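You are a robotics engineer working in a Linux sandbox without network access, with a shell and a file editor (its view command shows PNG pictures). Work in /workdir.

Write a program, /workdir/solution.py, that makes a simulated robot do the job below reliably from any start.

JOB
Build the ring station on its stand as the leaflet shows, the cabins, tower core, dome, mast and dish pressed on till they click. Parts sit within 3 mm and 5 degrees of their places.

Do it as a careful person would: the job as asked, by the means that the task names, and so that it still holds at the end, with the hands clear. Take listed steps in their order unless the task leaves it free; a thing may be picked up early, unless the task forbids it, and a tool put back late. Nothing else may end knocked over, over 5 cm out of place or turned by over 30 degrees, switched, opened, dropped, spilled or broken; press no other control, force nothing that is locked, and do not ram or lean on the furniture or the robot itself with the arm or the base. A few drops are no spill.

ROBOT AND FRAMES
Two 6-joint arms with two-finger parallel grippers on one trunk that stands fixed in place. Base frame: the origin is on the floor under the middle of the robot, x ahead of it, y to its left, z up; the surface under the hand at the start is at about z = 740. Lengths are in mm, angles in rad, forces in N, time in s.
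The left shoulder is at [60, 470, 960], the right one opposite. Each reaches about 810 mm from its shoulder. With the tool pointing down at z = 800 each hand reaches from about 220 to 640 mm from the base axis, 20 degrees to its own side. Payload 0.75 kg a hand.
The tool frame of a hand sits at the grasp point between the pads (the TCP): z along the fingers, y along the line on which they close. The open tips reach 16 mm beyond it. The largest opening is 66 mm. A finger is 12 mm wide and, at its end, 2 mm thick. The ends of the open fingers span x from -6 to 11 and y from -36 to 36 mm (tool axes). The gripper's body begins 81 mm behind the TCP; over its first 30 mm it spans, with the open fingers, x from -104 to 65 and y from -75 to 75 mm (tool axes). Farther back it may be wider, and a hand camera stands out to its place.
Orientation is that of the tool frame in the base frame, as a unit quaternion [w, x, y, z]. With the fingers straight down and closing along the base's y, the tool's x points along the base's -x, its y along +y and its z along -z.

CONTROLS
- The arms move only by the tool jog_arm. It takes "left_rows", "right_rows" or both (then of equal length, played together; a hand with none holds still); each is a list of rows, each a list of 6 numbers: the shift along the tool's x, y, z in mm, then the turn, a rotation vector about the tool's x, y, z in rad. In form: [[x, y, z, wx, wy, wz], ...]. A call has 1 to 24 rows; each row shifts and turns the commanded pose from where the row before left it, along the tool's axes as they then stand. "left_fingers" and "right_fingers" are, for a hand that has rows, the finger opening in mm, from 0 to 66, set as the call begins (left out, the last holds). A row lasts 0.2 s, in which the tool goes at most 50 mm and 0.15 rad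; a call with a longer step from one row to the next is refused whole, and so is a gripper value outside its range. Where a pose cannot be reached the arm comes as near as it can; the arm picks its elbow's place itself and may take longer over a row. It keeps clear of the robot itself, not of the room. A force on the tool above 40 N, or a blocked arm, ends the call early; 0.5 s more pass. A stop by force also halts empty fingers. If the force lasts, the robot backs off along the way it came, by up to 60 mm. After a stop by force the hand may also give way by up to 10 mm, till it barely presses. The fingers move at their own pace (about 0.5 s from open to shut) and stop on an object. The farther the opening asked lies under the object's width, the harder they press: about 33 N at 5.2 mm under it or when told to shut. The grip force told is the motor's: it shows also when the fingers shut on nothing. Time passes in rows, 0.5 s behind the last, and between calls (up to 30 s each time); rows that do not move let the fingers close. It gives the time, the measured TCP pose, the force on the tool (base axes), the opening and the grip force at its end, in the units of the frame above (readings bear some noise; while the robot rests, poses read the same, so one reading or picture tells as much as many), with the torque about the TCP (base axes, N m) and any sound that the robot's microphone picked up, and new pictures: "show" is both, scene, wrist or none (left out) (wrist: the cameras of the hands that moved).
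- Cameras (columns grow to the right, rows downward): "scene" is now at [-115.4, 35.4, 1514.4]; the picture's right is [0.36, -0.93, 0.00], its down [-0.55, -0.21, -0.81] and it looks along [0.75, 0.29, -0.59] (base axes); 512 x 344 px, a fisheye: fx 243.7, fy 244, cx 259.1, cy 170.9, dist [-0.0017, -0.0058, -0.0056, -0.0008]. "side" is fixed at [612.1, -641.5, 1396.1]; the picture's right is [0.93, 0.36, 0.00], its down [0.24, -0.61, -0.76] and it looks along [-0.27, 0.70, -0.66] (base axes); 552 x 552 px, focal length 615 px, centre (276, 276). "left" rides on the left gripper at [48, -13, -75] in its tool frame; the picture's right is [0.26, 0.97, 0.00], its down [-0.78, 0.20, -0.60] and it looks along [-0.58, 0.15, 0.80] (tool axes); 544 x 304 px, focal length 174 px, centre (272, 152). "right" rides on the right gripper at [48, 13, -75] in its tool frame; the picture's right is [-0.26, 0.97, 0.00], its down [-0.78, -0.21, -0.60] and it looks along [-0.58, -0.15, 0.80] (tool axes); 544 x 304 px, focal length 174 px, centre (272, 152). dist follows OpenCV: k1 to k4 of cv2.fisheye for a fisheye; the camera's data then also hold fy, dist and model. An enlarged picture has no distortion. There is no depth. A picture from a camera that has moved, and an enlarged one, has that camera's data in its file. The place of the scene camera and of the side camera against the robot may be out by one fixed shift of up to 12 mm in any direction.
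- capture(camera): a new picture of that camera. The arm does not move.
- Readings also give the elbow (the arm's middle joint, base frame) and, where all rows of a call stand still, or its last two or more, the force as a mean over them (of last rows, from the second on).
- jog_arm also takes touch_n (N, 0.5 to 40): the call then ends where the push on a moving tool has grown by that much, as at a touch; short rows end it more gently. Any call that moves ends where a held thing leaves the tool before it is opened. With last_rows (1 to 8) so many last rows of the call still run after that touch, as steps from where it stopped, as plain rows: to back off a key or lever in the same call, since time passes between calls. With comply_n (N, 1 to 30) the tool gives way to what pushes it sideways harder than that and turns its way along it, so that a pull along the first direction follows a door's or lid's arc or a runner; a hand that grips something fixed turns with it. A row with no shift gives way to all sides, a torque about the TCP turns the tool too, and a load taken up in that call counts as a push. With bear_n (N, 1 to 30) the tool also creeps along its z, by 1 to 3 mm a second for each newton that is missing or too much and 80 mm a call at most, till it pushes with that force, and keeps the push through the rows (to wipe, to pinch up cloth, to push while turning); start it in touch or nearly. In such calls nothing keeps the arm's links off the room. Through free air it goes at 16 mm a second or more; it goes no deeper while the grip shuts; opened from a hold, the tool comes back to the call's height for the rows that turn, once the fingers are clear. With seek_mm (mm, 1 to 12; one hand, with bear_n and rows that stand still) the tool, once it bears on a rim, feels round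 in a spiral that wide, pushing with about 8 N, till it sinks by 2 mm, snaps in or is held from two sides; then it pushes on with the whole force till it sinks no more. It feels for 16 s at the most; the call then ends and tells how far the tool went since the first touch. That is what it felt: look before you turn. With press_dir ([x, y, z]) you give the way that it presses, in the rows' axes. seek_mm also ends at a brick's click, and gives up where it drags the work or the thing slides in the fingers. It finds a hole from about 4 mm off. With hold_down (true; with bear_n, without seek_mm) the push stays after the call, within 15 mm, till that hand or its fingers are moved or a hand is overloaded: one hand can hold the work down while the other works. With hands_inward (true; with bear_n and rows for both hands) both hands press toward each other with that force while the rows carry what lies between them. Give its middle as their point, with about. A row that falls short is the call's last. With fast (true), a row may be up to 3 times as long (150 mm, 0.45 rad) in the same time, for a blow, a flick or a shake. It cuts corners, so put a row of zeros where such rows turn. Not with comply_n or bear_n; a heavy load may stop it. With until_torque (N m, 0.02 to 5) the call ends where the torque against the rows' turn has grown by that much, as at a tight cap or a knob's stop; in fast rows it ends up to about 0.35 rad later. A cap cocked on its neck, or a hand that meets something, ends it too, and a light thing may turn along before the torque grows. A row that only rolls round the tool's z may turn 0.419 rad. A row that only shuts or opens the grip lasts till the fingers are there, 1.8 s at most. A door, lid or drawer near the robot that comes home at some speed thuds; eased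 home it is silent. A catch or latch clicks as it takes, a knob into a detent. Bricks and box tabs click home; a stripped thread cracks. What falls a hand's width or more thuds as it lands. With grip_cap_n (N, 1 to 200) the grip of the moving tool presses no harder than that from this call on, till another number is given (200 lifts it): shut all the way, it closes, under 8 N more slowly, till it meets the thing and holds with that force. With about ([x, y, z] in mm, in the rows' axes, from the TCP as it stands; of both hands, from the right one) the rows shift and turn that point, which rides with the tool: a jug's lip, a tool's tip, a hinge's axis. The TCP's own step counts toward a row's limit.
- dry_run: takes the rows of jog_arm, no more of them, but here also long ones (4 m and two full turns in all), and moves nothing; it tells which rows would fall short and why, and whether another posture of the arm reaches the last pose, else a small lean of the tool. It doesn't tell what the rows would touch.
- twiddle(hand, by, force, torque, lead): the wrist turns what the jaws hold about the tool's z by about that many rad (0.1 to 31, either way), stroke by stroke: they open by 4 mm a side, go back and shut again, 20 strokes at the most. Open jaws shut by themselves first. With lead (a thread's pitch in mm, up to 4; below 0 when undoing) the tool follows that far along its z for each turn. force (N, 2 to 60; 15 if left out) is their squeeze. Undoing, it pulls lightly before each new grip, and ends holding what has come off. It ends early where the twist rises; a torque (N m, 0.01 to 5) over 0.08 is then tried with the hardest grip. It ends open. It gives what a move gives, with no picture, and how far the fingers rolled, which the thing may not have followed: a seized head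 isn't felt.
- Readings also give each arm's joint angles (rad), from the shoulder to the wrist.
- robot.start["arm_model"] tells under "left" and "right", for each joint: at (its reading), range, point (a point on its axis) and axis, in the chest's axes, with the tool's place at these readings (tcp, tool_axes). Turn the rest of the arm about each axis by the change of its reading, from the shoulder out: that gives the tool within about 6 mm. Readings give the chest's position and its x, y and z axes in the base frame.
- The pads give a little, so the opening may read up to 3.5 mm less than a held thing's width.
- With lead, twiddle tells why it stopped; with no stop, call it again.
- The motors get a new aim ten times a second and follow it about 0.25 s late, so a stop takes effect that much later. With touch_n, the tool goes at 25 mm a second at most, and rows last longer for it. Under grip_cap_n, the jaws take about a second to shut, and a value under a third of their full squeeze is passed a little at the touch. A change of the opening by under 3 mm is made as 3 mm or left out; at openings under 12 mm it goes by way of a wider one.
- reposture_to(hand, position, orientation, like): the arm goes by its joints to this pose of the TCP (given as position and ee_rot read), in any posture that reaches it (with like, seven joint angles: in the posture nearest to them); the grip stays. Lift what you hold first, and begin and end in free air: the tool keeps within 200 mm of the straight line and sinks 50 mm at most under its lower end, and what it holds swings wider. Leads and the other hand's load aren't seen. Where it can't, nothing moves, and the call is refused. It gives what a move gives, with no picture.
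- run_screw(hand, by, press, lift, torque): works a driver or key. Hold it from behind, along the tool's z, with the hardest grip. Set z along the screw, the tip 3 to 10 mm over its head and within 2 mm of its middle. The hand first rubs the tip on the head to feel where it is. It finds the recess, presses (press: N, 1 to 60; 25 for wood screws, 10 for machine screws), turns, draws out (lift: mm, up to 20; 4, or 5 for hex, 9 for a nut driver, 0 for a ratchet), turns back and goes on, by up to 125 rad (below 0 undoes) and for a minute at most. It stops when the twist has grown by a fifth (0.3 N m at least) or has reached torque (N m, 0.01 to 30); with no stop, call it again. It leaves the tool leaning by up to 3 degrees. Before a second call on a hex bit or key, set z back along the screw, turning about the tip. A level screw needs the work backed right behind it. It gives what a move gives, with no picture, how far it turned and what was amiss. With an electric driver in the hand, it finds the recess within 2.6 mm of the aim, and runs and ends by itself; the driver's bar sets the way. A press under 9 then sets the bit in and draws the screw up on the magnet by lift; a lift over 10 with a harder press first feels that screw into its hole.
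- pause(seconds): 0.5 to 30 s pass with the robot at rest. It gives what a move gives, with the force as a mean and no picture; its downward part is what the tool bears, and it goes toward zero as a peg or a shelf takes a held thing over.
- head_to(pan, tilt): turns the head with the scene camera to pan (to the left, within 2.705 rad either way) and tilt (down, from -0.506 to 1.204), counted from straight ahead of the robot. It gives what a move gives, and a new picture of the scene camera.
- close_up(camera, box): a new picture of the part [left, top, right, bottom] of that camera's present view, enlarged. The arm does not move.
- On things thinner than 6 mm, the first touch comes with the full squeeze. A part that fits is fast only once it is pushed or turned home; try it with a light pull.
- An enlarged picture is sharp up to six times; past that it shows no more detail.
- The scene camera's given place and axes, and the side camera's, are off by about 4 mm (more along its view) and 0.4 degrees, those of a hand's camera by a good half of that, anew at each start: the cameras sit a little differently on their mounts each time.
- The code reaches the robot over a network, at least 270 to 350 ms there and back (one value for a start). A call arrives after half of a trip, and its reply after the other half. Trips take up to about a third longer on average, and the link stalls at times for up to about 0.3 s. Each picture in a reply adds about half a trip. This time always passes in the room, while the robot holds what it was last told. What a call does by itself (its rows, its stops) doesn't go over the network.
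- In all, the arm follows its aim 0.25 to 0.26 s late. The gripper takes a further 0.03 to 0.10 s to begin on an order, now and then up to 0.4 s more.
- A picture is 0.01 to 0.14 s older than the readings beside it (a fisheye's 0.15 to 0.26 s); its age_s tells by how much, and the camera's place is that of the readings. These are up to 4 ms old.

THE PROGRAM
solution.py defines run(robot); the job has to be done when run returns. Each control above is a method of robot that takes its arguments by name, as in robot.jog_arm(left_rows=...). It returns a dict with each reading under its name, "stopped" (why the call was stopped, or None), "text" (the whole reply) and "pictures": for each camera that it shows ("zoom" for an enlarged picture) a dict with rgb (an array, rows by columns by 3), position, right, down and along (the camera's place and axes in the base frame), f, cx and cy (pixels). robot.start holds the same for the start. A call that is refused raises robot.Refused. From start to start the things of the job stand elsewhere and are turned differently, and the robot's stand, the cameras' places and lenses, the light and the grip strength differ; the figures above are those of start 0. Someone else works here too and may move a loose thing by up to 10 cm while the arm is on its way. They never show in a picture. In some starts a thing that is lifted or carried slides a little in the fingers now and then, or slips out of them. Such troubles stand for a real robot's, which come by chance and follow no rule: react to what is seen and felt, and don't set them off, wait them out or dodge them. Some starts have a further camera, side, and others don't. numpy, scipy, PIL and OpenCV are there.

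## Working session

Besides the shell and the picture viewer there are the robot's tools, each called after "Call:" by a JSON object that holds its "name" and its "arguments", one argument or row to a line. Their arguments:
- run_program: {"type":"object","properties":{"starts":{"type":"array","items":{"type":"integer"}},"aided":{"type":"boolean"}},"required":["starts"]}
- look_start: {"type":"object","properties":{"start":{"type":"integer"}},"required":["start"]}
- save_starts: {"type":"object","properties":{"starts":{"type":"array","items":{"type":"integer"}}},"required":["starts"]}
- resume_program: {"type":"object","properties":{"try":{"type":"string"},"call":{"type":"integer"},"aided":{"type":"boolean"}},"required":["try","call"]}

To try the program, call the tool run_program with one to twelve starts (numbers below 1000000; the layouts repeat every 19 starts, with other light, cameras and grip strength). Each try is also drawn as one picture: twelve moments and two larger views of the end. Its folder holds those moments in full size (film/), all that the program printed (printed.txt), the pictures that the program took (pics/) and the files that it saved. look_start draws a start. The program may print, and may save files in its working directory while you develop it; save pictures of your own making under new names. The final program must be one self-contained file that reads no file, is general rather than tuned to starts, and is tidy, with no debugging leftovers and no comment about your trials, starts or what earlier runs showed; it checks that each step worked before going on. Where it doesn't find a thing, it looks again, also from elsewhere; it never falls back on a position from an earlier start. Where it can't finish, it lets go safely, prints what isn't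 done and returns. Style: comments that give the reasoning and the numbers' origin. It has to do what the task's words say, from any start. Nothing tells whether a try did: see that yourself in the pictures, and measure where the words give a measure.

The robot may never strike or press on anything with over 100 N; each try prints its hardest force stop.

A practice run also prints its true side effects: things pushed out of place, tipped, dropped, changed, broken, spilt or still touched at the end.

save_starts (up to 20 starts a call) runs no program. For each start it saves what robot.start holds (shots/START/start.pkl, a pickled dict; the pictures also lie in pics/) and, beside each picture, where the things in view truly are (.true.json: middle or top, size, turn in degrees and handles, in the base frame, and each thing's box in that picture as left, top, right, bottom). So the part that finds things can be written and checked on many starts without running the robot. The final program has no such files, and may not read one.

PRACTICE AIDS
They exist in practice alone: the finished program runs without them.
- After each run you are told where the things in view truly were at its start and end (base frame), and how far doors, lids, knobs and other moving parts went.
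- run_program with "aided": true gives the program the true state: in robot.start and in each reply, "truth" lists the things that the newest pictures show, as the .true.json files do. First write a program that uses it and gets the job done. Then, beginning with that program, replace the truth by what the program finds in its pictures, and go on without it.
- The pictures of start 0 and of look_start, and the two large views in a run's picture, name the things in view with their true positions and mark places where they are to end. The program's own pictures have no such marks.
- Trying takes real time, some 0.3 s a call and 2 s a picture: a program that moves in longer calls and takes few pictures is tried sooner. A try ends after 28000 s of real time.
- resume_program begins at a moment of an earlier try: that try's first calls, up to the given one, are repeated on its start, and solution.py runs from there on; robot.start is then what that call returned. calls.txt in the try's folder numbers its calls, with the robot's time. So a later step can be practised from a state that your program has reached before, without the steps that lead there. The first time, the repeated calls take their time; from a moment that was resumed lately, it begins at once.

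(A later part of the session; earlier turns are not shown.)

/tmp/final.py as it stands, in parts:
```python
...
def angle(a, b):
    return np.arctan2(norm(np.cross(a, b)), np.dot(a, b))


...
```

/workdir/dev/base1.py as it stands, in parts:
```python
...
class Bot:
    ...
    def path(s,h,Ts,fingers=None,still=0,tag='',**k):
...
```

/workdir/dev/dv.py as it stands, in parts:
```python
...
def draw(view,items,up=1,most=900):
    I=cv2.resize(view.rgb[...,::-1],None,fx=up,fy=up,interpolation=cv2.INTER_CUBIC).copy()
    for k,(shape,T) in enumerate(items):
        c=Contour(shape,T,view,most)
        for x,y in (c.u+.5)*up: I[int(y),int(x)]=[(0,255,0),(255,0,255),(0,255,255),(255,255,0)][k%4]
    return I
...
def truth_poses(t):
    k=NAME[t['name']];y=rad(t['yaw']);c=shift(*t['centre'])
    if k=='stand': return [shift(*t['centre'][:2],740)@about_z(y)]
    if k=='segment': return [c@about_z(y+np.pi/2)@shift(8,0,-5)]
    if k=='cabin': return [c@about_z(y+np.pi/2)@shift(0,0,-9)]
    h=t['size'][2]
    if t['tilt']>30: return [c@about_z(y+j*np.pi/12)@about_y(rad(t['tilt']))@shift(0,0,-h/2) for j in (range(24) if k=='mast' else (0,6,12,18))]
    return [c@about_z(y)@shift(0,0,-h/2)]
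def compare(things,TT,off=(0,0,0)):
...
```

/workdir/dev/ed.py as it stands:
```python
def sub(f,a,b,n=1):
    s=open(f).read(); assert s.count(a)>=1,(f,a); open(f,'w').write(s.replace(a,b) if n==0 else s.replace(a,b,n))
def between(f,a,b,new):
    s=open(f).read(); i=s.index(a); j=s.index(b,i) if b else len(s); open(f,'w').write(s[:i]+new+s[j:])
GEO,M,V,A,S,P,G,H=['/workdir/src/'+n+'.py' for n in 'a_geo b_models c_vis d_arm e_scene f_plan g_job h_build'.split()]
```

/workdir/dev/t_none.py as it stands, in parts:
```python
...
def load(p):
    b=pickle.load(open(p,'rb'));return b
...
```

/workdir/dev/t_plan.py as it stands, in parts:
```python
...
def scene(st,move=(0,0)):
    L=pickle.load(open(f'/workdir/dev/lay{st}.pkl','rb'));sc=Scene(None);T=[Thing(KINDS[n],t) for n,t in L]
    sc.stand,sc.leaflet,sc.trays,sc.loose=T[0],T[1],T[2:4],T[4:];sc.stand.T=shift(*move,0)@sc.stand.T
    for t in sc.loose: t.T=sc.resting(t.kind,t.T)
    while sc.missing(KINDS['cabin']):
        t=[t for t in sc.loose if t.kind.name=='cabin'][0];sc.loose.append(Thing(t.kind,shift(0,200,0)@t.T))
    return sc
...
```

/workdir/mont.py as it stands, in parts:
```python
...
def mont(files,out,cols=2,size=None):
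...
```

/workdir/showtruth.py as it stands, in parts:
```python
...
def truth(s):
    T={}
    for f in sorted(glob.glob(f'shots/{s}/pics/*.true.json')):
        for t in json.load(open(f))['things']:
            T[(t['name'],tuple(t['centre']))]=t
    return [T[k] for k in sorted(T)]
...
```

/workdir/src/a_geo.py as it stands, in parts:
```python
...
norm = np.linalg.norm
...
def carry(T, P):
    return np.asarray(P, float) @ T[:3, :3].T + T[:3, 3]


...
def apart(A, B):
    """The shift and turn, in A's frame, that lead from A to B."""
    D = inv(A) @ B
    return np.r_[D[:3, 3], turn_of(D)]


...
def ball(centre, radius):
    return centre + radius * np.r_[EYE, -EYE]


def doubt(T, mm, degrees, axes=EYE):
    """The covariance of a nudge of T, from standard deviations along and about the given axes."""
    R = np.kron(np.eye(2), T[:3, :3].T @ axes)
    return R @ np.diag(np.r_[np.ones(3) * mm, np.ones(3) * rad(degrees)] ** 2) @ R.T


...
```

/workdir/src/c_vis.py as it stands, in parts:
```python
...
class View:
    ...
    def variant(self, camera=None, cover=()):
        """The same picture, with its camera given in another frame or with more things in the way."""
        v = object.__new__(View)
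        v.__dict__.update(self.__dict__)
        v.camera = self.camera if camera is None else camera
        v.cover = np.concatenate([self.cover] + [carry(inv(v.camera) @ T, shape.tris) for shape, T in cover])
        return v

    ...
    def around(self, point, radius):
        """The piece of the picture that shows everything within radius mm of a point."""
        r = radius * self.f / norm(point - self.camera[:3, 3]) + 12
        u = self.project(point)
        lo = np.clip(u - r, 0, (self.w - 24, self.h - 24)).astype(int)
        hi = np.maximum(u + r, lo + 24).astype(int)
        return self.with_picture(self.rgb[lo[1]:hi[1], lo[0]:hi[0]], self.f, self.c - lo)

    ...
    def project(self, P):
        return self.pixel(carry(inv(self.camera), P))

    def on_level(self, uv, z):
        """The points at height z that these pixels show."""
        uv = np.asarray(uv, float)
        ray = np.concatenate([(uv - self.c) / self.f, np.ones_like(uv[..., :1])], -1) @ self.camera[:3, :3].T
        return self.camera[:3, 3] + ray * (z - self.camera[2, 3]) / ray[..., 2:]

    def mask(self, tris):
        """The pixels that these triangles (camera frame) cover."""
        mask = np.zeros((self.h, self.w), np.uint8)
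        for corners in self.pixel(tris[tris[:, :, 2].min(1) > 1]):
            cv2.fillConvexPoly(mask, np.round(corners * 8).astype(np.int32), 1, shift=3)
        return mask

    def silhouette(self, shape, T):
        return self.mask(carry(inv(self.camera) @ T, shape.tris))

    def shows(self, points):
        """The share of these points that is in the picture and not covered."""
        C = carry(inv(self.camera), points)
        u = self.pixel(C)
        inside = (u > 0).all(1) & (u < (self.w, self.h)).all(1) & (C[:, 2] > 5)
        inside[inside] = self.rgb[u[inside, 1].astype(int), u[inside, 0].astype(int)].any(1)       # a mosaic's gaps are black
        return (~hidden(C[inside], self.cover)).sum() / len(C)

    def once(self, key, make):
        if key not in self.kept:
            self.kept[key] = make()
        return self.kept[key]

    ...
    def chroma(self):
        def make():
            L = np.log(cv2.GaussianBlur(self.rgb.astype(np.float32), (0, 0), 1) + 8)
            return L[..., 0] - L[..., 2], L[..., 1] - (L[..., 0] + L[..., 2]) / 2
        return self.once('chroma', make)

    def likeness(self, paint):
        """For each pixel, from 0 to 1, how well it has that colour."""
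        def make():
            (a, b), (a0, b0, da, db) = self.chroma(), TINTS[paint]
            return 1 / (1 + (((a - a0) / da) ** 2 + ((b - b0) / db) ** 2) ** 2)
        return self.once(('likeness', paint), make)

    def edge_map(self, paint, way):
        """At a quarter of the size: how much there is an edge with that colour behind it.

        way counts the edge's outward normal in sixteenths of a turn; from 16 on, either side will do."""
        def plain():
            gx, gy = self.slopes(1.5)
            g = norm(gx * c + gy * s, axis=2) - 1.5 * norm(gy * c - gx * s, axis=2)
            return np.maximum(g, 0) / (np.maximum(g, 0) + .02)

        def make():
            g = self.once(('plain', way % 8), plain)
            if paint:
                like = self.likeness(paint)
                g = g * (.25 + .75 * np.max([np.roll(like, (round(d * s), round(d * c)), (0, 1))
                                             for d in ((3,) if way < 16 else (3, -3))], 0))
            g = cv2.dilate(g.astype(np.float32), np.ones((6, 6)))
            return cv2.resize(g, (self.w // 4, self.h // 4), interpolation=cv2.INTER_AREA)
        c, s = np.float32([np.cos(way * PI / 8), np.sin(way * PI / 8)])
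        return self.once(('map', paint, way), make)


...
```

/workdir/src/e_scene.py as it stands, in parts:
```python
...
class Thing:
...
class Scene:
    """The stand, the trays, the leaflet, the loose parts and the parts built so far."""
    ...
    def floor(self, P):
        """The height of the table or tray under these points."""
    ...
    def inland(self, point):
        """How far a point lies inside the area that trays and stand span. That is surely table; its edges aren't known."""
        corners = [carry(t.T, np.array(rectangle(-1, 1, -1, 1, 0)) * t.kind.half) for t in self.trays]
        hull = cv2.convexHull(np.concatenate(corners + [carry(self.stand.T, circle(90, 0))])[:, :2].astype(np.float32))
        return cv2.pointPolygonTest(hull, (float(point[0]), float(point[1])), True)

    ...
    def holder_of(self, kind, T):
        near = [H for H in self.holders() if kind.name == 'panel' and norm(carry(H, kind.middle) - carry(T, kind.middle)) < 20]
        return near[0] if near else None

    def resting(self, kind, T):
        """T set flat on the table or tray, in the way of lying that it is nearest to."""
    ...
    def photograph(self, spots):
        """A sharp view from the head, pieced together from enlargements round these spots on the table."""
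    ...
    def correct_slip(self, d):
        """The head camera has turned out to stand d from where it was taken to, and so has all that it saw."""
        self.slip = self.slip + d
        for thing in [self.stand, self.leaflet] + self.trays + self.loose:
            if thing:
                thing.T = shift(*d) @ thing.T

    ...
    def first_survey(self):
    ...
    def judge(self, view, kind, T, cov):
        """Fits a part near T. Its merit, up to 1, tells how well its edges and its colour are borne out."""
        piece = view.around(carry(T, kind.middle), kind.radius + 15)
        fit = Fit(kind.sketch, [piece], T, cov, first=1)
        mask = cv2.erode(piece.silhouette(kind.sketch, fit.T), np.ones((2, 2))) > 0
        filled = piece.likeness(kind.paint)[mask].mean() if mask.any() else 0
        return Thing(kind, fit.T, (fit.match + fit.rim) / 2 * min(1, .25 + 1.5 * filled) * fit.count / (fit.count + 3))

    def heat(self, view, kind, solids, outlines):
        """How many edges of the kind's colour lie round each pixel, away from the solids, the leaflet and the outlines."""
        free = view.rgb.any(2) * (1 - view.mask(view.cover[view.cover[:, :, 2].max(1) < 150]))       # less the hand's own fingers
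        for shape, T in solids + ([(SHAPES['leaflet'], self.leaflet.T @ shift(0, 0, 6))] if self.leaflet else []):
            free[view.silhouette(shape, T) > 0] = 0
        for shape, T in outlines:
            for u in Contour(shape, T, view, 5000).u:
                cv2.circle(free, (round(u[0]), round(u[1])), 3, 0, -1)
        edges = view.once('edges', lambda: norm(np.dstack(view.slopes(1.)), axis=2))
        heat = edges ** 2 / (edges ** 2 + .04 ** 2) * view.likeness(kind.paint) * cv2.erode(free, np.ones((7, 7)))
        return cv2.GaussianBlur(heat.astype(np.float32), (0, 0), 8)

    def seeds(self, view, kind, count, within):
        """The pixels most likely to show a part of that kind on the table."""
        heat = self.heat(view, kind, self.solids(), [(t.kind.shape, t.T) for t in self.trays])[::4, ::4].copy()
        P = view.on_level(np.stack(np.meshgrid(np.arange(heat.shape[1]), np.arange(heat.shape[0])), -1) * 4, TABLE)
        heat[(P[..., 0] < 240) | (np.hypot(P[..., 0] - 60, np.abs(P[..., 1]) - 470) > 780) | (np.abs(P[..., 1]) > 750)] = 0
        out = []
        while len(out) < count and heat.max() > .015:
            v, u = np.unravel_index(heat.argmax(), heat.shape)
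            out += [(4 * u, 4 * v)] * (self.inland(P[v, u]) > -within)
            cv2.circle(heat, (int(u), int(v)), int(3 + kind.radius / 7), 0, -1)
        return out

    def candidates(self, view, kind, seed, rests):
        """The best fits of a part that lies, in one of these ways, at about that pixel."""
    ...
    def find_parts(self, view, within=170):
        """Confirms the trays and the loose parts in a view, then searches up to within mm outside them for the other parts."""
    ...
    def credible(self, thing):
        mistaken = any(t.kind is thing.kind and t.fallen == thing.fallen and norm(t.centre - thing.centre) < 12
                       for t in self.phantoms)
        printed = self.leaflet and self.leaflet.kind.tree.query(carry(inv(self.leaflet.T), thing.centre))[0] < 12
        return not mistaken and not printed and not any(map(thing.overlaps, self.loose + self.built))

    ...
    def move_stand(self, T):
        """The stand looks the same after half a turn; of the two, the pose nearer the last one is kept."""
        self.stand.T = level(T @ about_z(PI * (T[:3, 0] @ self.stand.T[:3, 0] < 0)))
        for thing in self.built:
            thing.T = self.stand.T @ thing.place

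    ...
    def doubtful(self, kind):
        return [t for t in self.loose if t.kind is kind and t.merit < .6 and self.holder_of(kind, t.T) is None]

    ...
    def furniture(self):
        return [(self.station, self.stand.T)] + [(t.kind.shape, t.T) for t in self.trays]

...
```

```bash
cd /workdir/dev; cat > t_sur2.py <<'E'
"""replays first survey + first scans of recorded runs"""
from dv import *
import devrun
from h_build import *
import showtruth, json, glob; os.chdir('/workdir')
from PIL import Image
def pic(f):
    d=json.load(open(f[:-4]+'.json'));d['rgb']=np.array(Image.open(f).convert('RGB'));return d
class Fake:
    def __init__(s,run):
        fs=sorted(glob.glob(run+'/pics/*.png'));k=[i for i,f in enumerate(fs) if f.endswith('scene.png')][1]
        s.head=pic(fs[k]);s.z=fs[k+1:k+7];s.i=0
    def head_to(s,**k): return dict(pictures=dict(scene=s.head))
    def close_up(s,**k): s.i+=1;return dict(pictures=dict(zoom=pic(s.z[(s.i-1)%6])))
def bad(sc,TT):
    W=truth_poses([t for t in TT if t['name']=='station stand'][0])[0];off=W[:3,3]-sc.stand.T[:3,3]
    c=compare(sc.loose,TT,off).split('|')
    return [x for x in c if 'BAD' in x or 'MISS' in x], min(t.merit for t in sc.loose)
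for run in sys.argv[1:]:
    st=int(run.split('start')[1])%19;TT=showtruth.truth(st)
    t0=time.time();sc=Scene(Fake(run));sc.first_survey();r1=bad(sc,TT);t1=time.time()
    cks=sorted(glob.glob(run+'/ck*.pkl'),key=lambda f:int(f.split('ck')[-1][:-4]));b=pickle.load(open(cks[0],'rb'));n=int(cks[0].split('ck')[-1][:-4])
    sc.correct_slip(b.scene.slip-sc.slip);sc.move_stand(b.scene.stand.T)
    for f in sorted(glob.glob(run+'/dbg/*_scan.pkl')):
        if int(os.path.basename(f)[:4])<=n: sc.find_parts(pickle.load(open(f,'rb'))[0])
    r2=bad(sc,TT)
    print(run[5:],st,'%.0f+%.0fs'%(t1-t0,time.time()-t1),r1[0],'->',r2[0],'min %.2f'%r2[1],flush=True)
E
ls -d ../runs/04[268]_* | sed 's#../##' > /tmp/runs.txt; wc -l /tmp/runs.txt; (head -16 /tmp/runs.txt | xargs python3 t_sur2.py > /tmp/s1.txt 2>&1 &  tail -16 /tmp/runs.txt | xargs python3 t_sur2.py > /tmp/s2.txt 2>&1; wait); cat /tmp/s1.txt /tmp/s2.txt
```

```text
32 /tmp/runs.txt
042_start30 11 10+3s [] -> [] min 0.60
/workdir/dev/dv.py:32: RuntimeWarning: invalid value encountered in arccos
  x=min(C,key=lambda x:norm(x.centre-c));d=x.centre+off-c;tilt=np.degrees(np.arccos(x.T[2,2]))
042_start31 12 10+4s ['mas 0.55 d10 z-5 t-19 BAD'] -> ['mas 0.55 d11 z-5 t-19 BAD'] min 0.55
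042_start32 13 9+0s [] -> [] min 0.58
042_start33 14 12+4s ['cab 0.76 d62 z1 t0 BAD'] -> [] min 0.52
042_start34 15 12+2s [] -> [] min 0.46
042_start35 16 19+2s ['dom 0.66 d73 z5 t100 BAD', 'dis 0.53 d5 z0 t180 BAD', 'seg 0.55 d1 z-0 t180 BAD', 'cor 0.57 d110 z0 t0 BAD'] -> ['dom 0.66 d74 z5 t100 BAD', 'dis 0.75 d3 z0 t180 BAD', 'seg 0.83 d5 z-0 t180 BAD', 'cor 0.61 d333 z0 t0 BAD'] min 0.52
042_start36 17 11+5s ['dom 0.68 d85 z1 t0 BAD', 'cor 0.54 d16 z0 t0 BAD'] -> ['dom 0.68 d85 z1 t0 BAD', 'cor 0.60 d71 z18 t-90 BAD'] min 0.58
042_start37 18 11+3s [] -> [] min 0.58
046_start38 0 10+0s [] -> [] min 0.61
046_start39 1 12+6s [] -> ['dis 0.44 d3 z2 t52 BAD'] min 0.44
046_start40 2 8+0s [] -> [] min 0.62
046_start41 3 9+3s [] -> [] min 0.57
046_start42 4 8+1s [] -> [] min 0.58
046_start43 5 8+0s [] -> [] min 0.61
046_start44 6 8+0s [] -> [] min 0.64
046_start45 7 9+1s ['mas 0.67 d2 z-5 t27 BAD'] -> ['mas 0.67 d3 z-5 t27 BAD'] min 0.56
/workdir/dev/dv.py:32: RuntimeWarning: invalid value encountered in arccos
  x=min(C,key=lambda x:norm(x.centre-c));d=x.centre+off-c;tilt=np.degrees(np.arccos(x.T[2,2]))
046_start46 8 9+0s [] -> ['cab 0.91 d7 z1 t0 BAD', 'seg 0.85 d8 z-0 t0 BAD'] min 0.70
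046_start47 9 9+0s [] -> [] min 0.49
046_start48 10 9+0s [] -> [] min 0.70
046_start50 12 11+2s ['mas 0.65 d4 z-5 t-19 BAD', 'cor 0.57 d19 z0 t0 BAD'] -> ['mas 0.65 d4 z-5 t-19 BAD', 'cor 0.67 d485 z-5 t0 BAD'] min 0.65
048_start49 11 10+0s [] -> ['seg 0.93 d7 z-0 t0 BAD'] min 0.67
048_start52 14 10+3s [] -> [] min 0.63
048_start53 15 13+5s [] -> [] min 0.53
048_start55 17 11+7s ['dom 0.57 d254 z0 t100 BAD', 'dis 0.65 d3 z-2 t-50 BAD'] -> ['dom 0.61 d440 z0 t100 BAD', 'cor 0.61 d123 z-5 t0 BAD'] min 0.61
048_start56 18 11+5s [] -> [] min 0.52
048_start59 2 11+0s ['seg 0.93 d2 z-0 t180 BAD'] -> ['seg 0.98 d1 z-0 t180 BAD'] min 0.62
048_start60 3 10+4s [] -> [] min 0.57
048_start62 5 10+0s [] -> [] min 0.62
048_start64 7 10+0s ['mas 0.67 d7 z-5 t27 BAD'] -> ['mas 0.67 d6 z-5 t27 BAD'] min 0.57
048_start69 12 10+3s ['mas 0.66 d4 z-5 t-19 BAD', 'cor 0.61 d56 z0 t0 BAD'] -> ['mas 0.66 d3 z-5 t-19 BAD', 'cor 0.56 d19 z0 t0 BAD'] min 0.56
048_start70 13 10+0s [] -> [] min 0.65
048_start73 16 8+0s [] -> ['pan 0.64 d7 z-1 t-2 BAD', 'cor 0.61 d8 z0 t0 BAD'] min 0.61
```

```bash
cd /workdir/dev; cat > t_sur3.py <<'E'
import sys;args=sys.argv[1:];sys.argv=sys.argv[:1]
from t_sur2 import *
c0=Scene.candidates
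def cand(self,view,kind,seed,rests):
    out=c0(self,view,kind,seed,rests)
    if kind.name in ('core','dome') and out:
        t=max(out,key=lambda t:t.merit);tr=[x for x in TT if NAME[x['name']]==kind.name][0]
        print('    ',kind.name,len(rests),'seed d %.0f'%norm(view.on_level(seed,755)[:2]-tr['centre'][:2]),'best %.2f d %.0f'%(t.merit,norm(t.centre-tr['centre'])),'tilt %.0f'%np.degrees(angle(t.T[:3,2],UP)),'inland %.0f'%self.inland(t.centre),self.credible(t))
    return out
Scene.candidates=cand
ims=[]
for run in args:
    st=int(run.split('start')[1])%19;TT=showtruth.truth(st);print(run,[(t['name'],t['centre'],t['tilt']) for t in TT if NAME[t['name']] in('core','dome')])
    sc=Scene(Fake(run));sc.first_survey()
    cks=sorted(glob.glob(run+'/ck*.pkl'),key=lambda f:int(f.split('ck')[-1][:-4]));b=pickle.load(open(cks[0],'rb'));n=int(cks[0].split('ck')[-1][:-4])
    sc.correct_slip(b.scene.slip-sc.slip);sc.move_stand(b.scene.stand.T)
    for f in sorted(glob.glob(run+'/dbg/*_scan.pkl')):
        if int(os.path.basename(f)[:4])<=n: print('  scan');v=pickle.load(open(f,'rb'))[0];sc.find_parts(v)
    ims.append(draw(v,[(t.kind.shape,t.T) for t in sc.loose],1))
mont.mont(ims,'/tmp/m.png',2,900)
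E
python3 t_sur3.py runs/042_start35 runs/042_start36 runs/046_start50 runs/048_start55 2>&1
```

```text
runs/042_start35 [('dome', [554.0, -140.0, 756.0], 0), ('tower core', [480.0, -139.0, 759.0], 90)]
     dome 1 seed d 69 best 0.47 d 66 tilt 13 inland 118 True
     dome 1 seed d 65 best 0.38 d 66 tilt 7 inland 119 True
     dome 1 seed d 73 best 0.41 d 66 tilt 5 inland 118 True
     dome 1 seed d 370 best 0.28 d 348 tilt 12 inland -113 True
     dome 1 seed d 462 best 0.22 d 495 tilt 10 inland -102 True
     core 1 seed d 4 best 0.52 d 21 tilt 90 inland 123 True
     core 1 seed d 35 best 0.51 d 5 tilt 89 inland 115 True
     core 1 seed d 24 best 0.54 d 21 tilt 90 inland 123 True
     core 1 seed d 333 best 0.49 d 330 tilt 122 inland 134 True
     core 1 seed d 69 best 0.57 d 116 tilt 86 inland 43 True
     dome 3 seed d 69 best 0.64 d 68 tilt 108 inland 117 True
     dome 3 seed d 65 best 0.66 d 68 tilt 108 inland 117 True
     dome 3 seed d 73 best 0.60 d 68 tilt 108 inland 116 True
     dome 3 seed d 370 best 0.56 d 342 tilt 112 inland -109 True
     dome 3 seed d 386 best 0.50 d 371 tilt 91 inland -139 True
     core 2 seed d 18 best 0.55 d 21 tilt 90 inland 123 False
     core 2 seed d 333 best 0.49 d 330 tilt 122 inland 134 True
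     core 2 seed d 69 best 0.57 d 116 tilt 86 inland 43 False
     core 2 seed d 337 best 0.46 d 327 tilt 100 inland 71 True
     core 2 seed d 331 best 0.38 d 323 tilt 84 inland 77 True
  scan
     core 1 seed d 338 best 0.45 d 356 tilt 93 inland 98 False
     core 1 seed d 352 best 0.42 d 365 tilt 99 inland 52 False
     core 1 seed d 334 best 0.43 d 352 tilt 84 inland 103 False
     core 1 seed d 340 best 0.61 d 337 tilt 103 inland 38 True
     core 1 seed d 359 best 0.42 d 365 tilt 99 inland 52 False
  scan
runs/042_start36 [('dome', [430.0, -232.0, 756.0], 0), ('tower core', [391.0, -295.0, 759.0], 90)]
     dome 1 seed d 93 best 0.53 d 83 tilt 14 inland 24 True
     dome 1 seed d 79 best 0.63 d 83 tilt 6 inland 27 True
     dome 1 seed d 67 best 0.68 d 83 tilt 4 inland 27 True
     dome 1 seed d 88 best 0.43 d 81 tilt 14 inland 32 True
     dome 1 seed d 30 best 0.62 d 3 tilt 20 inland 67 True
     core 1 seed d 29 best 0.56 d 12 tilt 107 inland 31 False
     core 1 seed d 86 best 0.41 d 82 tilt 82 inland 9 True
     core 1 seed d 58 best 0.42 d 12 tilt 73 inland 34 False
     core 1 seed d 441 best 0.37 d 419 tilt 99 inland 95 False
     core 1 seed d 483 best 0.45 d 455 tilt 88 inland 33 False
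     core 2 seed d 86 best 0.41 d 82 tilt 82 inland 9 True
     core 2 seed d 36 best 0.55 d 24 tilt 73 inland 12 False
     core 2 seed d 58 best 0.42 d 12 tilt 74 inland 34 False
     core 2 seed d 441 best 0.37 d 419 tilt 99 inland 95 False
     core 2 seed d 483 best 0.45 d 455 tilt 88 inland 33 False
  scan
     core 1 seed d 468 best 0.37 d 457 tilt 95 inland 102 True
     core 1 seed d 439 best 0.47 d 440 tilt 81 inland 99 True
     core 1 seed d 448 best 0.48 d 453 tilt 92 inland 120 True
     core 1 seed d 443 best 0.49 d 453 tilt 92 inland 120 True
     core 1 seed d 470 best 0.43 d 477 tilt 98 inland 58 True
     core 2 seed d 468 best 0.37 d 457 tilt 95 inland 102 True
     core 2 seed d 439 best 0.47 d 440 tilt 81 inland 99 True
     core 2 seed d 448 best 0.48 d 453 tilt 92 inland 120 True
     core 2 seed d 443 best 0.49 d 453 tilt 92 inland 120 True
     core 2 seed d 470 best 0.43 d 477 tilt 98 inland 58 True
  scan
     core 1 seed d 24 best 0.56 d 3 tilt 90 inland 23 False
     core 1 seed d 97 best 0.41 d 91 tilt 73 inland 65 True
     core 1 seed d 81 best 0.42 d 92 tilt 73 inland 67 True
     core 1 seed d 71 best 0.32 d 32 tilt 96 inland 52 True
     core 1 seed d 202 best 0.43 d 221 tilt 88 inland 24 True
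     core 2 seed d 24 best 0.56 d 3 tilt 90 inland 23 False
     core 2 seed d 97 best 0.60 d 77 tilt 8 inland 68 True
     core 2 seed d 81 best 0.57 d 77 tilt 8 inland 68 True
     core 2 seed d 71 best 0.32 d 32 tilt 96 inland 52 True
     core 2 seed d 202 best 0.43 d 221 tilt 88 inland 24 True
runs/046_start50 [('dome', [330.0, -203.0, 756.0], 0), ('tower core', [482.0, -218.0, 759.0], 90)]
     dome 1 seed d 14 best 0.93 d 2 tilt 19 inland 27 True
     dome 1 seed d 8 best 0.93 d 2 tilt 19 inland 27 True
     dome 1 seed d 148 best 0.41 d 170 tilt 6 inland 80 True
     dome 1 seed d 18 best 0.78 d 6 tilt 10 inland 22 True
     dome 1 seed d 158 best 0.41 d 170 tilt 10 inland 79 True
     core 1 seed d 13 best 0.57 d 17 tilt 89 inland 85 True
     core 1 seed d 18 best 0.54 d 16 tilt 90 inland 85 True
     core 1 seed d 166 best 0.44 d 176 tilt 77 inland 3 True
     core 1 seed d 378 best 0.48 d 373 tilt 85 inland 36 True
     core 1 seed d 355 best 0.44 d 351 tilt 91 inland 118 True
     core 2 seed d 166 best 0.44 d 176 tilt 77 inland 3 True
     core 2 seed d 34 best 0.58 d 16 tilt 90 inland 86 False
     core 2 seed d 378 best 0.48 d 373 tilt 85 inland 36 True
     core 2 seed d 355 best 0.44 d 351 tilt 91 inland 118 True
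     core 2 seed d 362 best 0.43 d 358 tilt 98 inland 105 True
  scan
     core 1 seed d 458 best 0.67 d 483 tilt 108 inland -61 True
     core 1 seed d 386 best 0.44 d 366 tilt 83 inland 73 True
     core 1 seed d 463 best 0.54 d 487 tilt 89 inland -39 False
     core 1 seed d 437 best 0.49 d 456 tilt 103 inland -53 False
     core 1 seed d 483 best 0.52 d 487 tilt 89 inland -39 False
  scan
runs/048_start55 [('dome', [430.0, -232.0, 756.0], 0), ('tower core', [391.0, -295.0, 759.0], 90)]
     dome 1 seed d 93 best 0.32 d 101 tilt 14 inland 18 True
     dome 1 seed d 265 best 0.30 d 280 tilt 11 inland -137 True
     dome 1 seed d 81 best 0.28 d 101 tilt 11 inland 18 True
     dome 1 seed d 109 best 0.39 d 93 tilt 12 inland 28 True
     dome 1 seed d 262 best 0.26 d 278 tilt 6 inland -135 True
     core 1 seed d 28 best 0.57 d 10 tilt 90 inland 24 True
     core 1 seed d 12 best 0.54 d 10 tilt 90 inland 24 True
     core 1 seed d 77 best 0.33 d 64 tilt 111 inland 84 True
     core 1 seed d 197 best 0.33 d 191 tilt 66 inland -127 True
     core 1 seed d 50 best 0.32 d 74 tilt 94 inland 16 True
     dome 3 seed d 265 best 0.57 d 264 tilt 90 inland -128 True
     dome 3 seed d 262 best 0.54 d 264 tilt 90 inland -128 True
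     dome 3 seed d 270 best 0.57 d 264 tilt 90 inland -128 True
     dome 3 seed d 177 best 0.42 d 170 tilt 120 inland -75 True
     dome 3 seed d 251 best 0.56 d 264 tilt 90 inland -128 True
     core 2 seed d 77 best 0.33 d 64 tilt 111 inland 84 True
     core 2 seed d 50 best 0.34 d 73 tilt 77 inland 47 True
     core 2 seed d 70 best 0.41 d 88 tilt 69 inland 26 True
     core 2 seed d 186 best 0.16 d 177 tilt 96 inland -92 True
     core 2 seed d 195 best 0.38 d 194 tilt 66 inland -128 False
  scan
     dome 1 seed d 457 best 0.30 d 467 tilt 8 inland -65 True
     dome 1 seed d 553 best 0.32 d 566 tilt 15 inland -87 False
     dome 1 seed d 538 best 0.27 d 552 tilt 5 inland -88 False
     dome 1 seed d 513 best 0.22 d 531 tilt 4 inland -85 False
     dome 1 seed d 499 best 0.29 d 523 tilt 18 inland -86 False
     core 1 seed d 510 best 0.47 d 508 tilt 61 inland -70 True
     core 1 seed d 626 best 0.54 d 651 tilt 68 inland -92 False
     core 1 seed d 606 best 0.52 d 628 tilt 93 inland -89 False
     core 1 seed d 588 best 0.49 d 622 tilt 95 inland -81 False
     core 1 seed d 569 best 0.49 d 594 tilt 90 inland -86 False
     dome 3 seed d 457 best 0.61 d 441 tilt 112 inland -56 True
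     dome 3 seed d 553 best 0.53 d 573 tilt 94 inland -82 False
     dome 3 seed d 538 best 0.47 d 546 tilt 109 inland -90 False
     dome 3 seed d 513 best 0.44 d 530 tilt 113 inland -88 False
     dome 3 seed d 499 best 0.44 d 519 tilt 115 inland -79 False
     core 2 seed d 626 best 0.54 d 651 tilt 68 inland -92 False
     core 2 seed d 606 best 0.52 d 628 tilt 93 inland -89 False
     core 2 seed d 588 best 0.49 d 622 tilt 95 inland -81 False
     core 2 seed d 569 best 0.55 d 586 tilt 68 inland -94 False
     core 2 seed d 380 best 0.45 d 420 tilt 85 inland -56 True
  scan
     core 1 seed d 89 best 0.30 d 84 tilt 92 inland 42 True
     core 1 seed d 76 best 0.35 d 85 tilt 99 inland 41 True
     core 1 seed d 200 best 0.41 d 206 tilt 107 inland -64 True
     core 1 seed d 63 best 0.28 d 89 tilt 77 inland 66 True
     core 1 seed d 116 best 0.61 d 122 tilt 69 inland -78 True
```

```bash
cd /workdir/dev; grep -n "TINTS" -A8 ../src/a_geo.py ../src/b_models.py | head -40; grep -n "core\|dome" ../src/b_models.py; cat > t_sur4.py <<'E'
import sys;args=sys.argv[2:];out=sys.argv[1];sys.argv=sys.argv[:1]
from t_sur2 import *
D=[]
def feats(sc,view,kind,T):
    piece=view.around(carry(T,kind.middle),kind.radius+15)
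    fit=Fit(kind.sketch,[piece],T,doubt(T,.3,.3),first=2)
    sil=piece.silhouette(kind.sketch,T);mask=cv2.erode(sil,np.ones((2,2)))>0
    if not mask.any(): return None
    ring=(cv2.dilate(sil,np.ones((25,25)))>0)&(cv2.dilate(sil,np.ones((7,7)))==0)
    Y=piece.rgb.astype(float).mean(2);a,b=piece.chroma()
    return dict(match=fit.match,rim=fit.rim,n=fit.count,filled=piece.likeness(kind.paint)[mask].mean(),ratio=np.median(Y[mask])/(np.median(Y[ring])+1),Y=np.median(Y[mask]),a=np.median(a[mask]),b=np.median(b[mask]),da=np.median(a[mask])-np.median(a[ring]),spread=np.subtract(*np.percentile(Y[mask],[85,15]))/np.median(Y[mask]+1))
c0=Scene.candidates
def cand(self,view,kind,seed,rests):
    o=c0(self,view,kind,seed,rests)
    if kind.name in ('core','dome') and o:
        t=max(o,key=lambda t:t.merit);tr=[x for x in TT if NAME[x['name']]==kind.name][0];f=feats(self,view,kind,t.T)
        if f: D.append(dict(f,run=run,kind=kind.name,src=src,merit=t.merit,d=norm((t.centre+off-tr['centre'])[:2]),inland=self.inland(t.centre),dev=np.degrees(norm(apart(t.T,self.resting(kind,t.T))[3:]))))
    return o
Scene.candidates=cand
for run in args:
    st=int(run.split('start')[1])%19;TT=showtruth.truth(st)
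    cks=sorted(glob.glob(run+'/ck*.pkl'),key=lambda f:int(f.split('ck')[-1][:-4]));b=pickle.load(open(cks[0],'rb'));n=int(cks[0].split('ck')[-1][:-4])
    W=truth_poses([t for t in TT if t['name']=='station stand'][0])[0];off=W[:3,3]-b.scene.stand.T[:3,3]
    sc=b.scene;sc.robot=Fake(run);sc.head=None;keep=[t for t in sc.loose if t.kind.name not in('core','dome')]
    views=[('head',sc.photograph(NEAR_TILES))]+[('hand',pickle.load(open(f,'rb'))[0]) for f in sorted(glob.glob(run+'/dbg/*_scan.pkl')) if int(os.path.basename(f)[:4])<=n]
    for src,v in views:
        sc.loose=keep[:];v=v.variant(cover=sc.furniture())
        for name in('dome','core'):
            kind=KINDS[name];tr=[x for x in TT if NAME[x['name']]==name][0];c=np.array(tr['centre'])-off
            seeds=sc.seeds(v,kind,4,170)
            if v.shows(ball(c,15))>.7: seeds.append(v.project(c))
            for s in seeds: sc.candidates(v,kind,s,kind.free_rests)
pickle.dump(D,open(out,'wb'))
E
(head -16 /tmp/runs.txt | xargs python3 t_sur4.py /tmp/d1.pkl > /tmp/s1.txt 2>&1 &  tail -16 /tmp/runs.txt | xargs python3 t_sur4.py /tmp/d2.pkl > /tmp/s2.txt 2>&1; wait); cat /tmp/s1.txt /tmp/s2.txt
```

```text
../src/a_geo.py:119:    paint numbers each edge's colour in TINTS; 0 stands for any colour."""
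../src/a_geo.py-120-
../src/a_geo.py-121-    def __init__(self, ends=(), normals=(), sharp=(), tris=(), paint=0):
../src/a_geo.py-122-        self.ends = np.array(ends, float).reshape(-1, 2, 3)
../src/a_geo.py-123-        self.normals = np.array(normals, float).reshape(-1, 2, 3)
../src/a_geo.py-124-        self.sharp = np.array(sharp, bool)
../src/a_geo.py-125-        self.tris = np.array(tris, float).reshape(-1, 3, 3)
../src/a_geo.py-126-        self.paint = np.zeros(len(self.ends), int) + paint
../src/a_geo.py-127-
--
../src/b_models.py:10:TINTS = {GREY: (-.1, 0, .27, .12), WHITE: (0, 0, .25, .12), ORANGE: (1.55, .1, .7, .22), BLUE: (-1.35, 0, .6, .25),
../src/b_models.py-11-         RED: (1.2, -.5, .8, .3), YELLOW: (1.5, .52, .75, .22), NAVY: (-.6, -.17, .6, .14), SLATE: (-.42, .04, .25, .12)}
../src/b_models.py-12-
../src/b_models.py-13-# The things' sizes (mm) are measured from enlarged pictures of them.
../src/b_models.py-14-
../src/b_models.py-15-
../src/b_models.py-16-def stand_shape():
../src/b_models.py-17-    """A round foot, a hub with its centre peg, four arms with two pegs each, and the two panel slots."""
../src/b_models.py-18-    top, under, half, hub = 48, 40.45, 8, 22
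53:def core_shape():
58:def dome_shape():
84:    """The tray with its pegs for the deck, the dome and the dish, the mast's socket and the panels' holders."""
105:    'core': core_shape().painted(GREY),
108:    'dome': dome_shape().painted(WHITE),
118:                core=(lathe([(14, 0), (14, 44), (4.9, 44), (4.9, 63)], 32) + mark(circle(6.2, 0), -UP)).painted(GREY),
```

```bash
cd /workdir/dev; cat > t_sur5.py <<'E'
import pickle,numpy as np
np.set_printoptions(precision=2,suppress=True,linewidth=200)
D=pickle.load(open('/tmp/d1.pkl','rb'))+pickle.load(open('/tmp/d2.pkl','rb'))
for kind in('dome','core'):
  for src in('head','hand'):
    S=[d for d in D if d['kind']==kind and d['src']==src]
    good={}
    for d in S:
        if d['d']<7 and d['merit']>good.get(d['run'],{'merit':0})['merit']: good[d['run']]=d
    G=list(good.values());B=[d for d in S if d['d']>30 and d['merit']>.45];N=[d for d in S if 7<=d['d']<=30 and d['merit']>.45]
    print(kind,src,len(G),len(N),len(B))
    for k in('merit','match','rim','filled','ratio','Y','a','b','da','spread','inland','dev'):
        print('   %-7s'%k,*[np.percentile([d[k] for d in X],[0,10,50,90,100]) if X else None for X in(G,B)])
E
python3 t_sur5.py; sed -n 50,66p ../src/b_models.py; sed -n 112,133p ../src/b_models.py
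```

```text
dome head 28 22 57
   merit   [0.72 0.75 0.87 0.91 0.93] [0.46 0.48 0.57 0.66 0.72]
   match   [0.74 0.79 0.94 1.   1.  ] [0.34 0.42 0.59 0.7  0.8 ]
   rim     [0.73 0.76 0.91 0.97 0.98] [0.24 0.42 0.53 0.63 0.79]
   filled  [0.83 0.94 0.98 0.99 1.  ] [0.47 0.59 0.87 0.99 1.  ]
   ratio   [0.97 1.12 1.29 1.49 1.69] [0.45 0.8  1.01 1.22 1.68]
   Y       [170.67 192.02 209.17 231.83 249.  ] [ 47.83  76.33 134.67 175.6  206.33]
   a       [-0.1  -0.04  0.    0.06  0.07] [-0.29 -0.19 -0.11  0.06  0.23]
   b       [-0.04 -0.01  0.01  0.03  0.03] [-0.03 -0.02  0.    0.03  0.05]
   da      [0.17 0.22 0.32 0.36 0.4 ] [-0.22 -0.01  0.16  0.19  0.21]
   spread  [0.32 0.35 0.46 0.64 0.81] [0.15 0.31 0.51 0.87 1.85]
   inland  [ 18.57  23.33  85.55 104.27 119.7 ] [-148.1   -23.82   89.63  125.05  132.99]
   dev     [ 19.6   20.45  75.75 175.36 179.99] [  1.12   3.48  12.37  24.59 102.91]
dome hand 31 2 164
   merit   [0.73 0.78 0.87 0.92 0.93] [0.45 0.5  0.58 0.66 0.86]
   match   [0.75 0.83 0.93 1.   1.  ] [0.   0.53 0.66 0.76 1.  ]
   rim     [0.73 0.81 0.9  0.97 0.97] [0.   0.41 0.52 0.66 0.96]
   filled  [0.9  0.95 0.99 1.   1.  ] [0.38 0.57 0.89 0.99 1.  ]
   ratio   [1.13 1.33 1.44 1.56 1.59] [0.28 0.52 0.96 1.23 2.01]
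   Y       [179.33 206.   226.83 253.33 254.  ] [ 21.67  38.87 118.08 194.13 253.67]
   a       [-0.06 -0.03  0.01  0.09  0.11] [-0.26 -0.2  -0.03  0.19  0.27]
   b       [-0.03 -0.    0.    0.02  0.05] [-0.05 -0.02  0.    0.02  0.05]
   da      [0.13 0.2  0.33 0.37 0.38] [-0.39 -0.23 -0.01  0.17  0.23]
   spread  [0.09 0.19 0.27 0.33 0.58] [0.02 0.12 0.34 0.68 2.63]
   inland  [ 21.93  25.29  79.44 102.52 118.47] [-164.52  -81.88   41.6   122.07  139.31]
   dev     [  7.58  12.1   46.97 144.75 178.58] [  0.22   3.11  10.16  27.61 176.93]
core head 30 16 6
   merit   [0.51 0.54 0.65 0.74 0.76] [0.48 0.49 0.56 0.63 0.64]
   match   [0.48 0.57 0.66 0.73 0.77] [0.53 0.53 0.55 0.62 0.68]
   rim     [0.48 0.52 0.65 0.73 0.76] [0.41 0.48 0.56 0.6  0.63]
   filled  [0.7  0.76 0.96 0.98 1.  ] [0.5  0.65 0.83 0.91 0.95]
   ratio   [0.73 0.76 0.85 0.94 1.02] [0.89 0.91 0.99 1.15 1.25]
   Y       [ 99.   104.1  122.67 137.37 192.67] [118.   118.17 139.67 202.67 220.67]
   a       [-0.3  -0.26 -0.16 -0.04 -0.02] [-0.37 -0.31 -0.24 -0.15 -0.11]
   b       [-0.06 -0.02 -0.    0.02  0.03] [-0.   -0.    0.02  0.04  0.05]
   da      [0.09 0.12 0.16 0.18 0.2 ] [-0.5  -0.49 -0.15 -0.07 -0.02]
   spread  [0.37 0.44 0.67 1.03 1.25] [0.34 0.34 0.56 0.62 0.62]
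   inland  [ 22.12  67.08  97.16 120.55 130.8 ] [  9.47  26.66  55.65  97.95 133.06]
   dev     [0.05 0.62 1.47 4.03 9.46] [ 3.89  4.55 12.31 24.24 31.97]
core hand 31 11 87
   merit   [0.56 0.58 0.67 0.75 0.82] [0.46 0.47 0.54 0.64 0.8 ]
   match   [0.55 0.59 0.68 0.75 0.84] [0.04 0.41 0.55 0.65 0.87]
   rim     [0.54 0.58 0.64 0.72 0.84] [0.04 0.42 0.56 0.7  0.78]
   filled  [0.82 0.83 0.97 1.   1.  ] [0.34 0.52 0.85 0.98 1.  ]
   ratio   [0.82 0.87 0.94 1.05 1.15] [0.43 0.81 1.24 1.58 1.69]
   Y       [105.67 112.   130.   174.17 185.  ] [ 22.67  77.93 201.33 249.2  254.33]
   a       [-0.27 -0.23 -0.12 -0.03  0.07] [-0.38 -0.32 -0.    0.11  0.93]
   b       [-0.05 -0.02 -0.01  0.01  0.03] [-0.03 -0.01  0.    0.02  0.05]
   da      [0.13 0.15 0.17 0.19 0.2 ] [-0.63 -0.52  0.11  0.37  1.21]
   spread  [0.2  0.23 0.38 0.59 0.65] [0.01 0.08 0.22 0.63 1.66]
   inland  [ 19.37  64.6   98.18 118.94 133.58] [-147.93  -62.43   67.7   102.6   126.11]
   dev     [ 0.71  1.59  2.96  6.56 14.24] [  0.38   4.3   27.83 101.76 163.79]
            + join(stud.at(shift(x, y, 0)) for x in (-12, -4, 4, 12) for y in (-4, 4)))


def core_shape():
    grooves = [p for z in (10.5, 33.5) for p in ((14, z - 2.5), (13, z - 1.5), (13, z + 1.5), (14, z + 2.5))]
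    return lathe([(14, 0), *grooves, (14, 44), (4.93, 44), (4.93, 61.8), (3.73, 63)], 32) + mark(circle(6.2, 0), -UP)


def dome_shape():
    cap = [(17 * np.cos(a), 10 + 14 * np.sin(a)) for a in np.linspace(0, 1.38, 9)]
    return lathe([(17, 0), *cap], 36, range(1, 10)) + mark(circle(3.2, 23.5, 20)) + mark(circle(6.2, 0), -UP)


def panel_shape():
    """A plate with eight cells on a white ground on either face, and its tab."""
    plate = block(-16, 16, -1.5, 1.5, 20, 76)
    for y in (1.6, -1.6):
    'panel': panel_shape()}
# The head camera resolves about a millimetre, so studs and grooves only blur its matches.
SKETCHES = dict(SHAPES,
                ring_tray=SHAPES['ring_tray'].without(lambda m: (np.abs(m[:, :2]) < (139, 119)).all(1)),
                tower_tray=SHAPES['tower_tray'].without(lambda m: (np.abs(np.abs(m[:, :2]) - (127.3, 96.8)) < .01).any(1)),
                cabin=SHAPES['cabin'].without(lambda m: (m[:, 2] > 17) & (np.abs(m[:, :2]) < (18, 8)).all(1)),
                core=(lathe([(14, 0), (14, 44), (4.9, 44), (4.9, 63)], 32) + mark(circle(6.2, 0), -UP)).painted(GREY),
                mast=lathe([(2.4, 0), (2.4, 9), (7, 9), (4.8, 13), (4.8, 34), (2.4, 35), (2.4, 42)], 16, range(7)).painted(RED))


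def fingers(opening):
    """The two fingers in the tool's frame; only their tapering ends have edges to be fitted."""
    out = Shape()
    for side in (1, -1):
        def section(x0, x1, y0, y1, z):
            return rectangle(x0, x1, *sorted((side * (y0 + opening / 2), side * (y1 + opening / 2))), z)
        knee = section(-19.5, 19.3, 4.9, 24.2, -37)
        end = loft([knee, section(-1.1, 8.4, 0, 2.4, 15.6)], ()).without(lambda m: m[:, 2] < -36)
        end.sharp[:] = False
        root = loft([section(-19, 19, 8, 28, -81), section(-19, 25, 8, 29, -58), section(-17, 22.5, 8, 29, -48), knee], ())
        out = out + end + Shape(tris=root.tris)
    return out
```

```bash
cd /workdir/dev; cp -r ../src /tmp/src_bak1; python3 - <<'E'
import sys; sys.path.insert(0,'/workdir/dev')
from ed import *
sub(V,'''    def edge_map(self, paint, way):''','''    def tone(self, paint):
        """White and grey have the same colour, but white is about 1.35 times as bright as its ground, and grey 0.9 times.

        For each pixel, from 0 to 1, how well its brightness suits the paint."""
        def make():
            bright = self.rgb.mean(2).astype(np.uint8)
            ground = cv2.resize(cv2.medianBlur(bright[::4, ::4].copy(), 25), (self.w, self.h))
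            return cv2.blur(bright, (3, 3)) / (ground + np.float32(1))
        if paint not in (WHITE, GREY):
            return np.ones((self.h, self.w), np.float32)
        return np.interp(self.once('tone', make), (.95, 1.2), (0, 1) if paint == WHITE else (1, 0)).astype(np.float32)

    def edge_map(self, paint, way):''')
sub(S,'''        return Thing(kind, fit.T, (fit.match + fit.rim) / 2 * min(1, .25 + 1.5 * filled) * fit.count / (fit.count + 3))
''','''        toned = piece.tone(kind.paint)[mask].mean() if mask.any() else 0
        # The table's edges and the floor beyond them offer many chance matches.
        likely = np.interp(self.inland(carry(fit.T, kind.middle)), (-60, 0), (.8, 1)) * min(1, .75 + toned / 2)
        return Thing(kind, fit.T, (fit.match + fit.rim) / 2 * min(1, .25 + 1.5 * filled) * fit.count / (fit.count + 3) * likely)
''')
sub(S,'''        heat = edges ** 2 / (edges ** 2 + .04 ** 2) * view.likeness(kind.paint) * cv2.erode(free, np.ones((7, 7)))
''','''        colour = view.likeness(kind.paint) * (.3 + .7 * view.tone(kind.paint))
        heat = edges ** 2 / (edges ** 2 + .04 ** 2) * colour * cv2.erode(free, np.ones((7, 7)))
''')
sub(S,'''        out = []
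        while len(out) < count and heat.max() > .015:''','''        heat[self.floor(P) == TABLE] *= .6       # most parts lie in the trays
        out = []
        while len(out) < count and heat.max() > .006:''')
sub(S,'''        return [t for t in self.loose if t.kind is kind and t.merit < .6 and self.holder_of(kind, t.T) is None]''','''        least = .7 if kind.paint == WHITE else .6       # below what true parts of that colour mostly score
        return [t for t in self.loose if t.kind is kind and t.merit < least and self.holder_of(kind, t.T) is None]''')
E
(head -16 /tmp/runs.txt | xargs python3 t_sur2.py > /tmp/s1.txt 2>&1 &  tail -16 /tmp/runs.txt | xargs python3 t_sur2.py > /tmp/s2.txt 2>&1; wait); cat /tmp/s1.txt /tmp/s2.txt | grep -v -e arccos
```

```text
042_start30 11 10+0s [] -> [] min 0.61
042_start31 12 8+3s ['mas 0.55 d10 z-5 t-19 BAD'] -> ['mas 0.55 d11 z-5 t-19 BAD'] min 0.55
042_start32 13 7+0s [] -> [] min 0.58
042_start33 14 10+5s [] -> [] min 0.51
042_start34 15 10+2s [] -> [] min 0.45
042_start35 16 19+12s ['dis 0.53 d5 z0 t180 BAD', 'seg 0.59 d183 z5 t0 BAD'] -> ['dis 0.75 d3 z0 t180 BAD', 'seg 0.92 d92 z-0 t0 BAD', 'seg 0.95 d189 z5 t0 BAD'] min 0.52
042_start36 17 13+6s ['dom 0.71 d13 z5 t100 BAD', 'cor 0.52 d17 z0 t0 BAD'] -> [] min 0.54
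042_start37 18 11+5s [] -> [] min 0.57
046_start38 0 11+0s [] -> [] min 0.61
046_start39 1 13+13s [] -> ['dis 0.44 d3 z2 t52 BAD'] min 0.44
046_start40 2 10+6s [] -> [] min 0.62
046_start41 3 11+3s [] -> [] min 0.57
046_start42 4 12+3s [] -> [] min 0.58
046_start43 5 10+5s [] -> [] min 0.60
046_start44 6 7+0s [] -> [] min 0.64
046_start45 7 10+9s ['mas 0.67 d2 z-5 t27 BAD'] -> ['mas 0.67 d3 z-5 t27 BAD'] min 0.55
046_start46 8 9+5s [] -> ['cab 0.91 d7 z1 t0 BAD', 'seg 0.68 d8 z-0 t0 BAD'] min 0.68
046_start47 9 9+5s [] -> ['seg 0.97 d210 z5 t0 BAD'] min 0.49
046_start48 10 8+0s [] -> [] min 0.70
046_start50 12 9+3s ['mas 0.65 d4 z-5 t-19 BAD', 'cor 0.57 d19 z0 t0 BAD'] -> ['mas 0.65 d4 z-5 t-19 BAD'] min 0.63
048_start49 11 10+0s [] -> ['seg 0.74 d7 z-0 t0 BAD'] min 0.67
048_start52 14 9+6s [] -> [] min 0.60
048_start53 15 12+6s [] -> [] min 0.51
048_start55 17 10+7s ['dis 0.61 d3 z-2 t-50 BAD'] -> [] min 0.60
048_start56 18 11+8s [] -> [] min 0.53
048_start59 2 10+6s [] -> [] min 0.62
048_start60 3 13+5s [] -> [] min 0.57
048_start62 5 13+5s [] -> [] min 0.60
048_start64 7 12+2s ['mas 0.67 d7 z-5 t27 BAD'] -> ['mas 0.67 d6 z-5 t27 BAD'] min 0.56
048_start69 12 10+3s ['mas 0.66 d4 z-5 t-19 BAD', 'cor 0.61 d56 z0 t0 BAD'] -> ['mas 0.66 d3 z-5 t-19 BAD'] min 0.53
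048_start70 13 10+2s [] -> [] min 0.64
048_start73 16 9+0s [] -> ['pan 0.64 d7 z-1 t-2 BAD', 'cor 0.61 d8 z0 t0 BAD'] min 0.61
```

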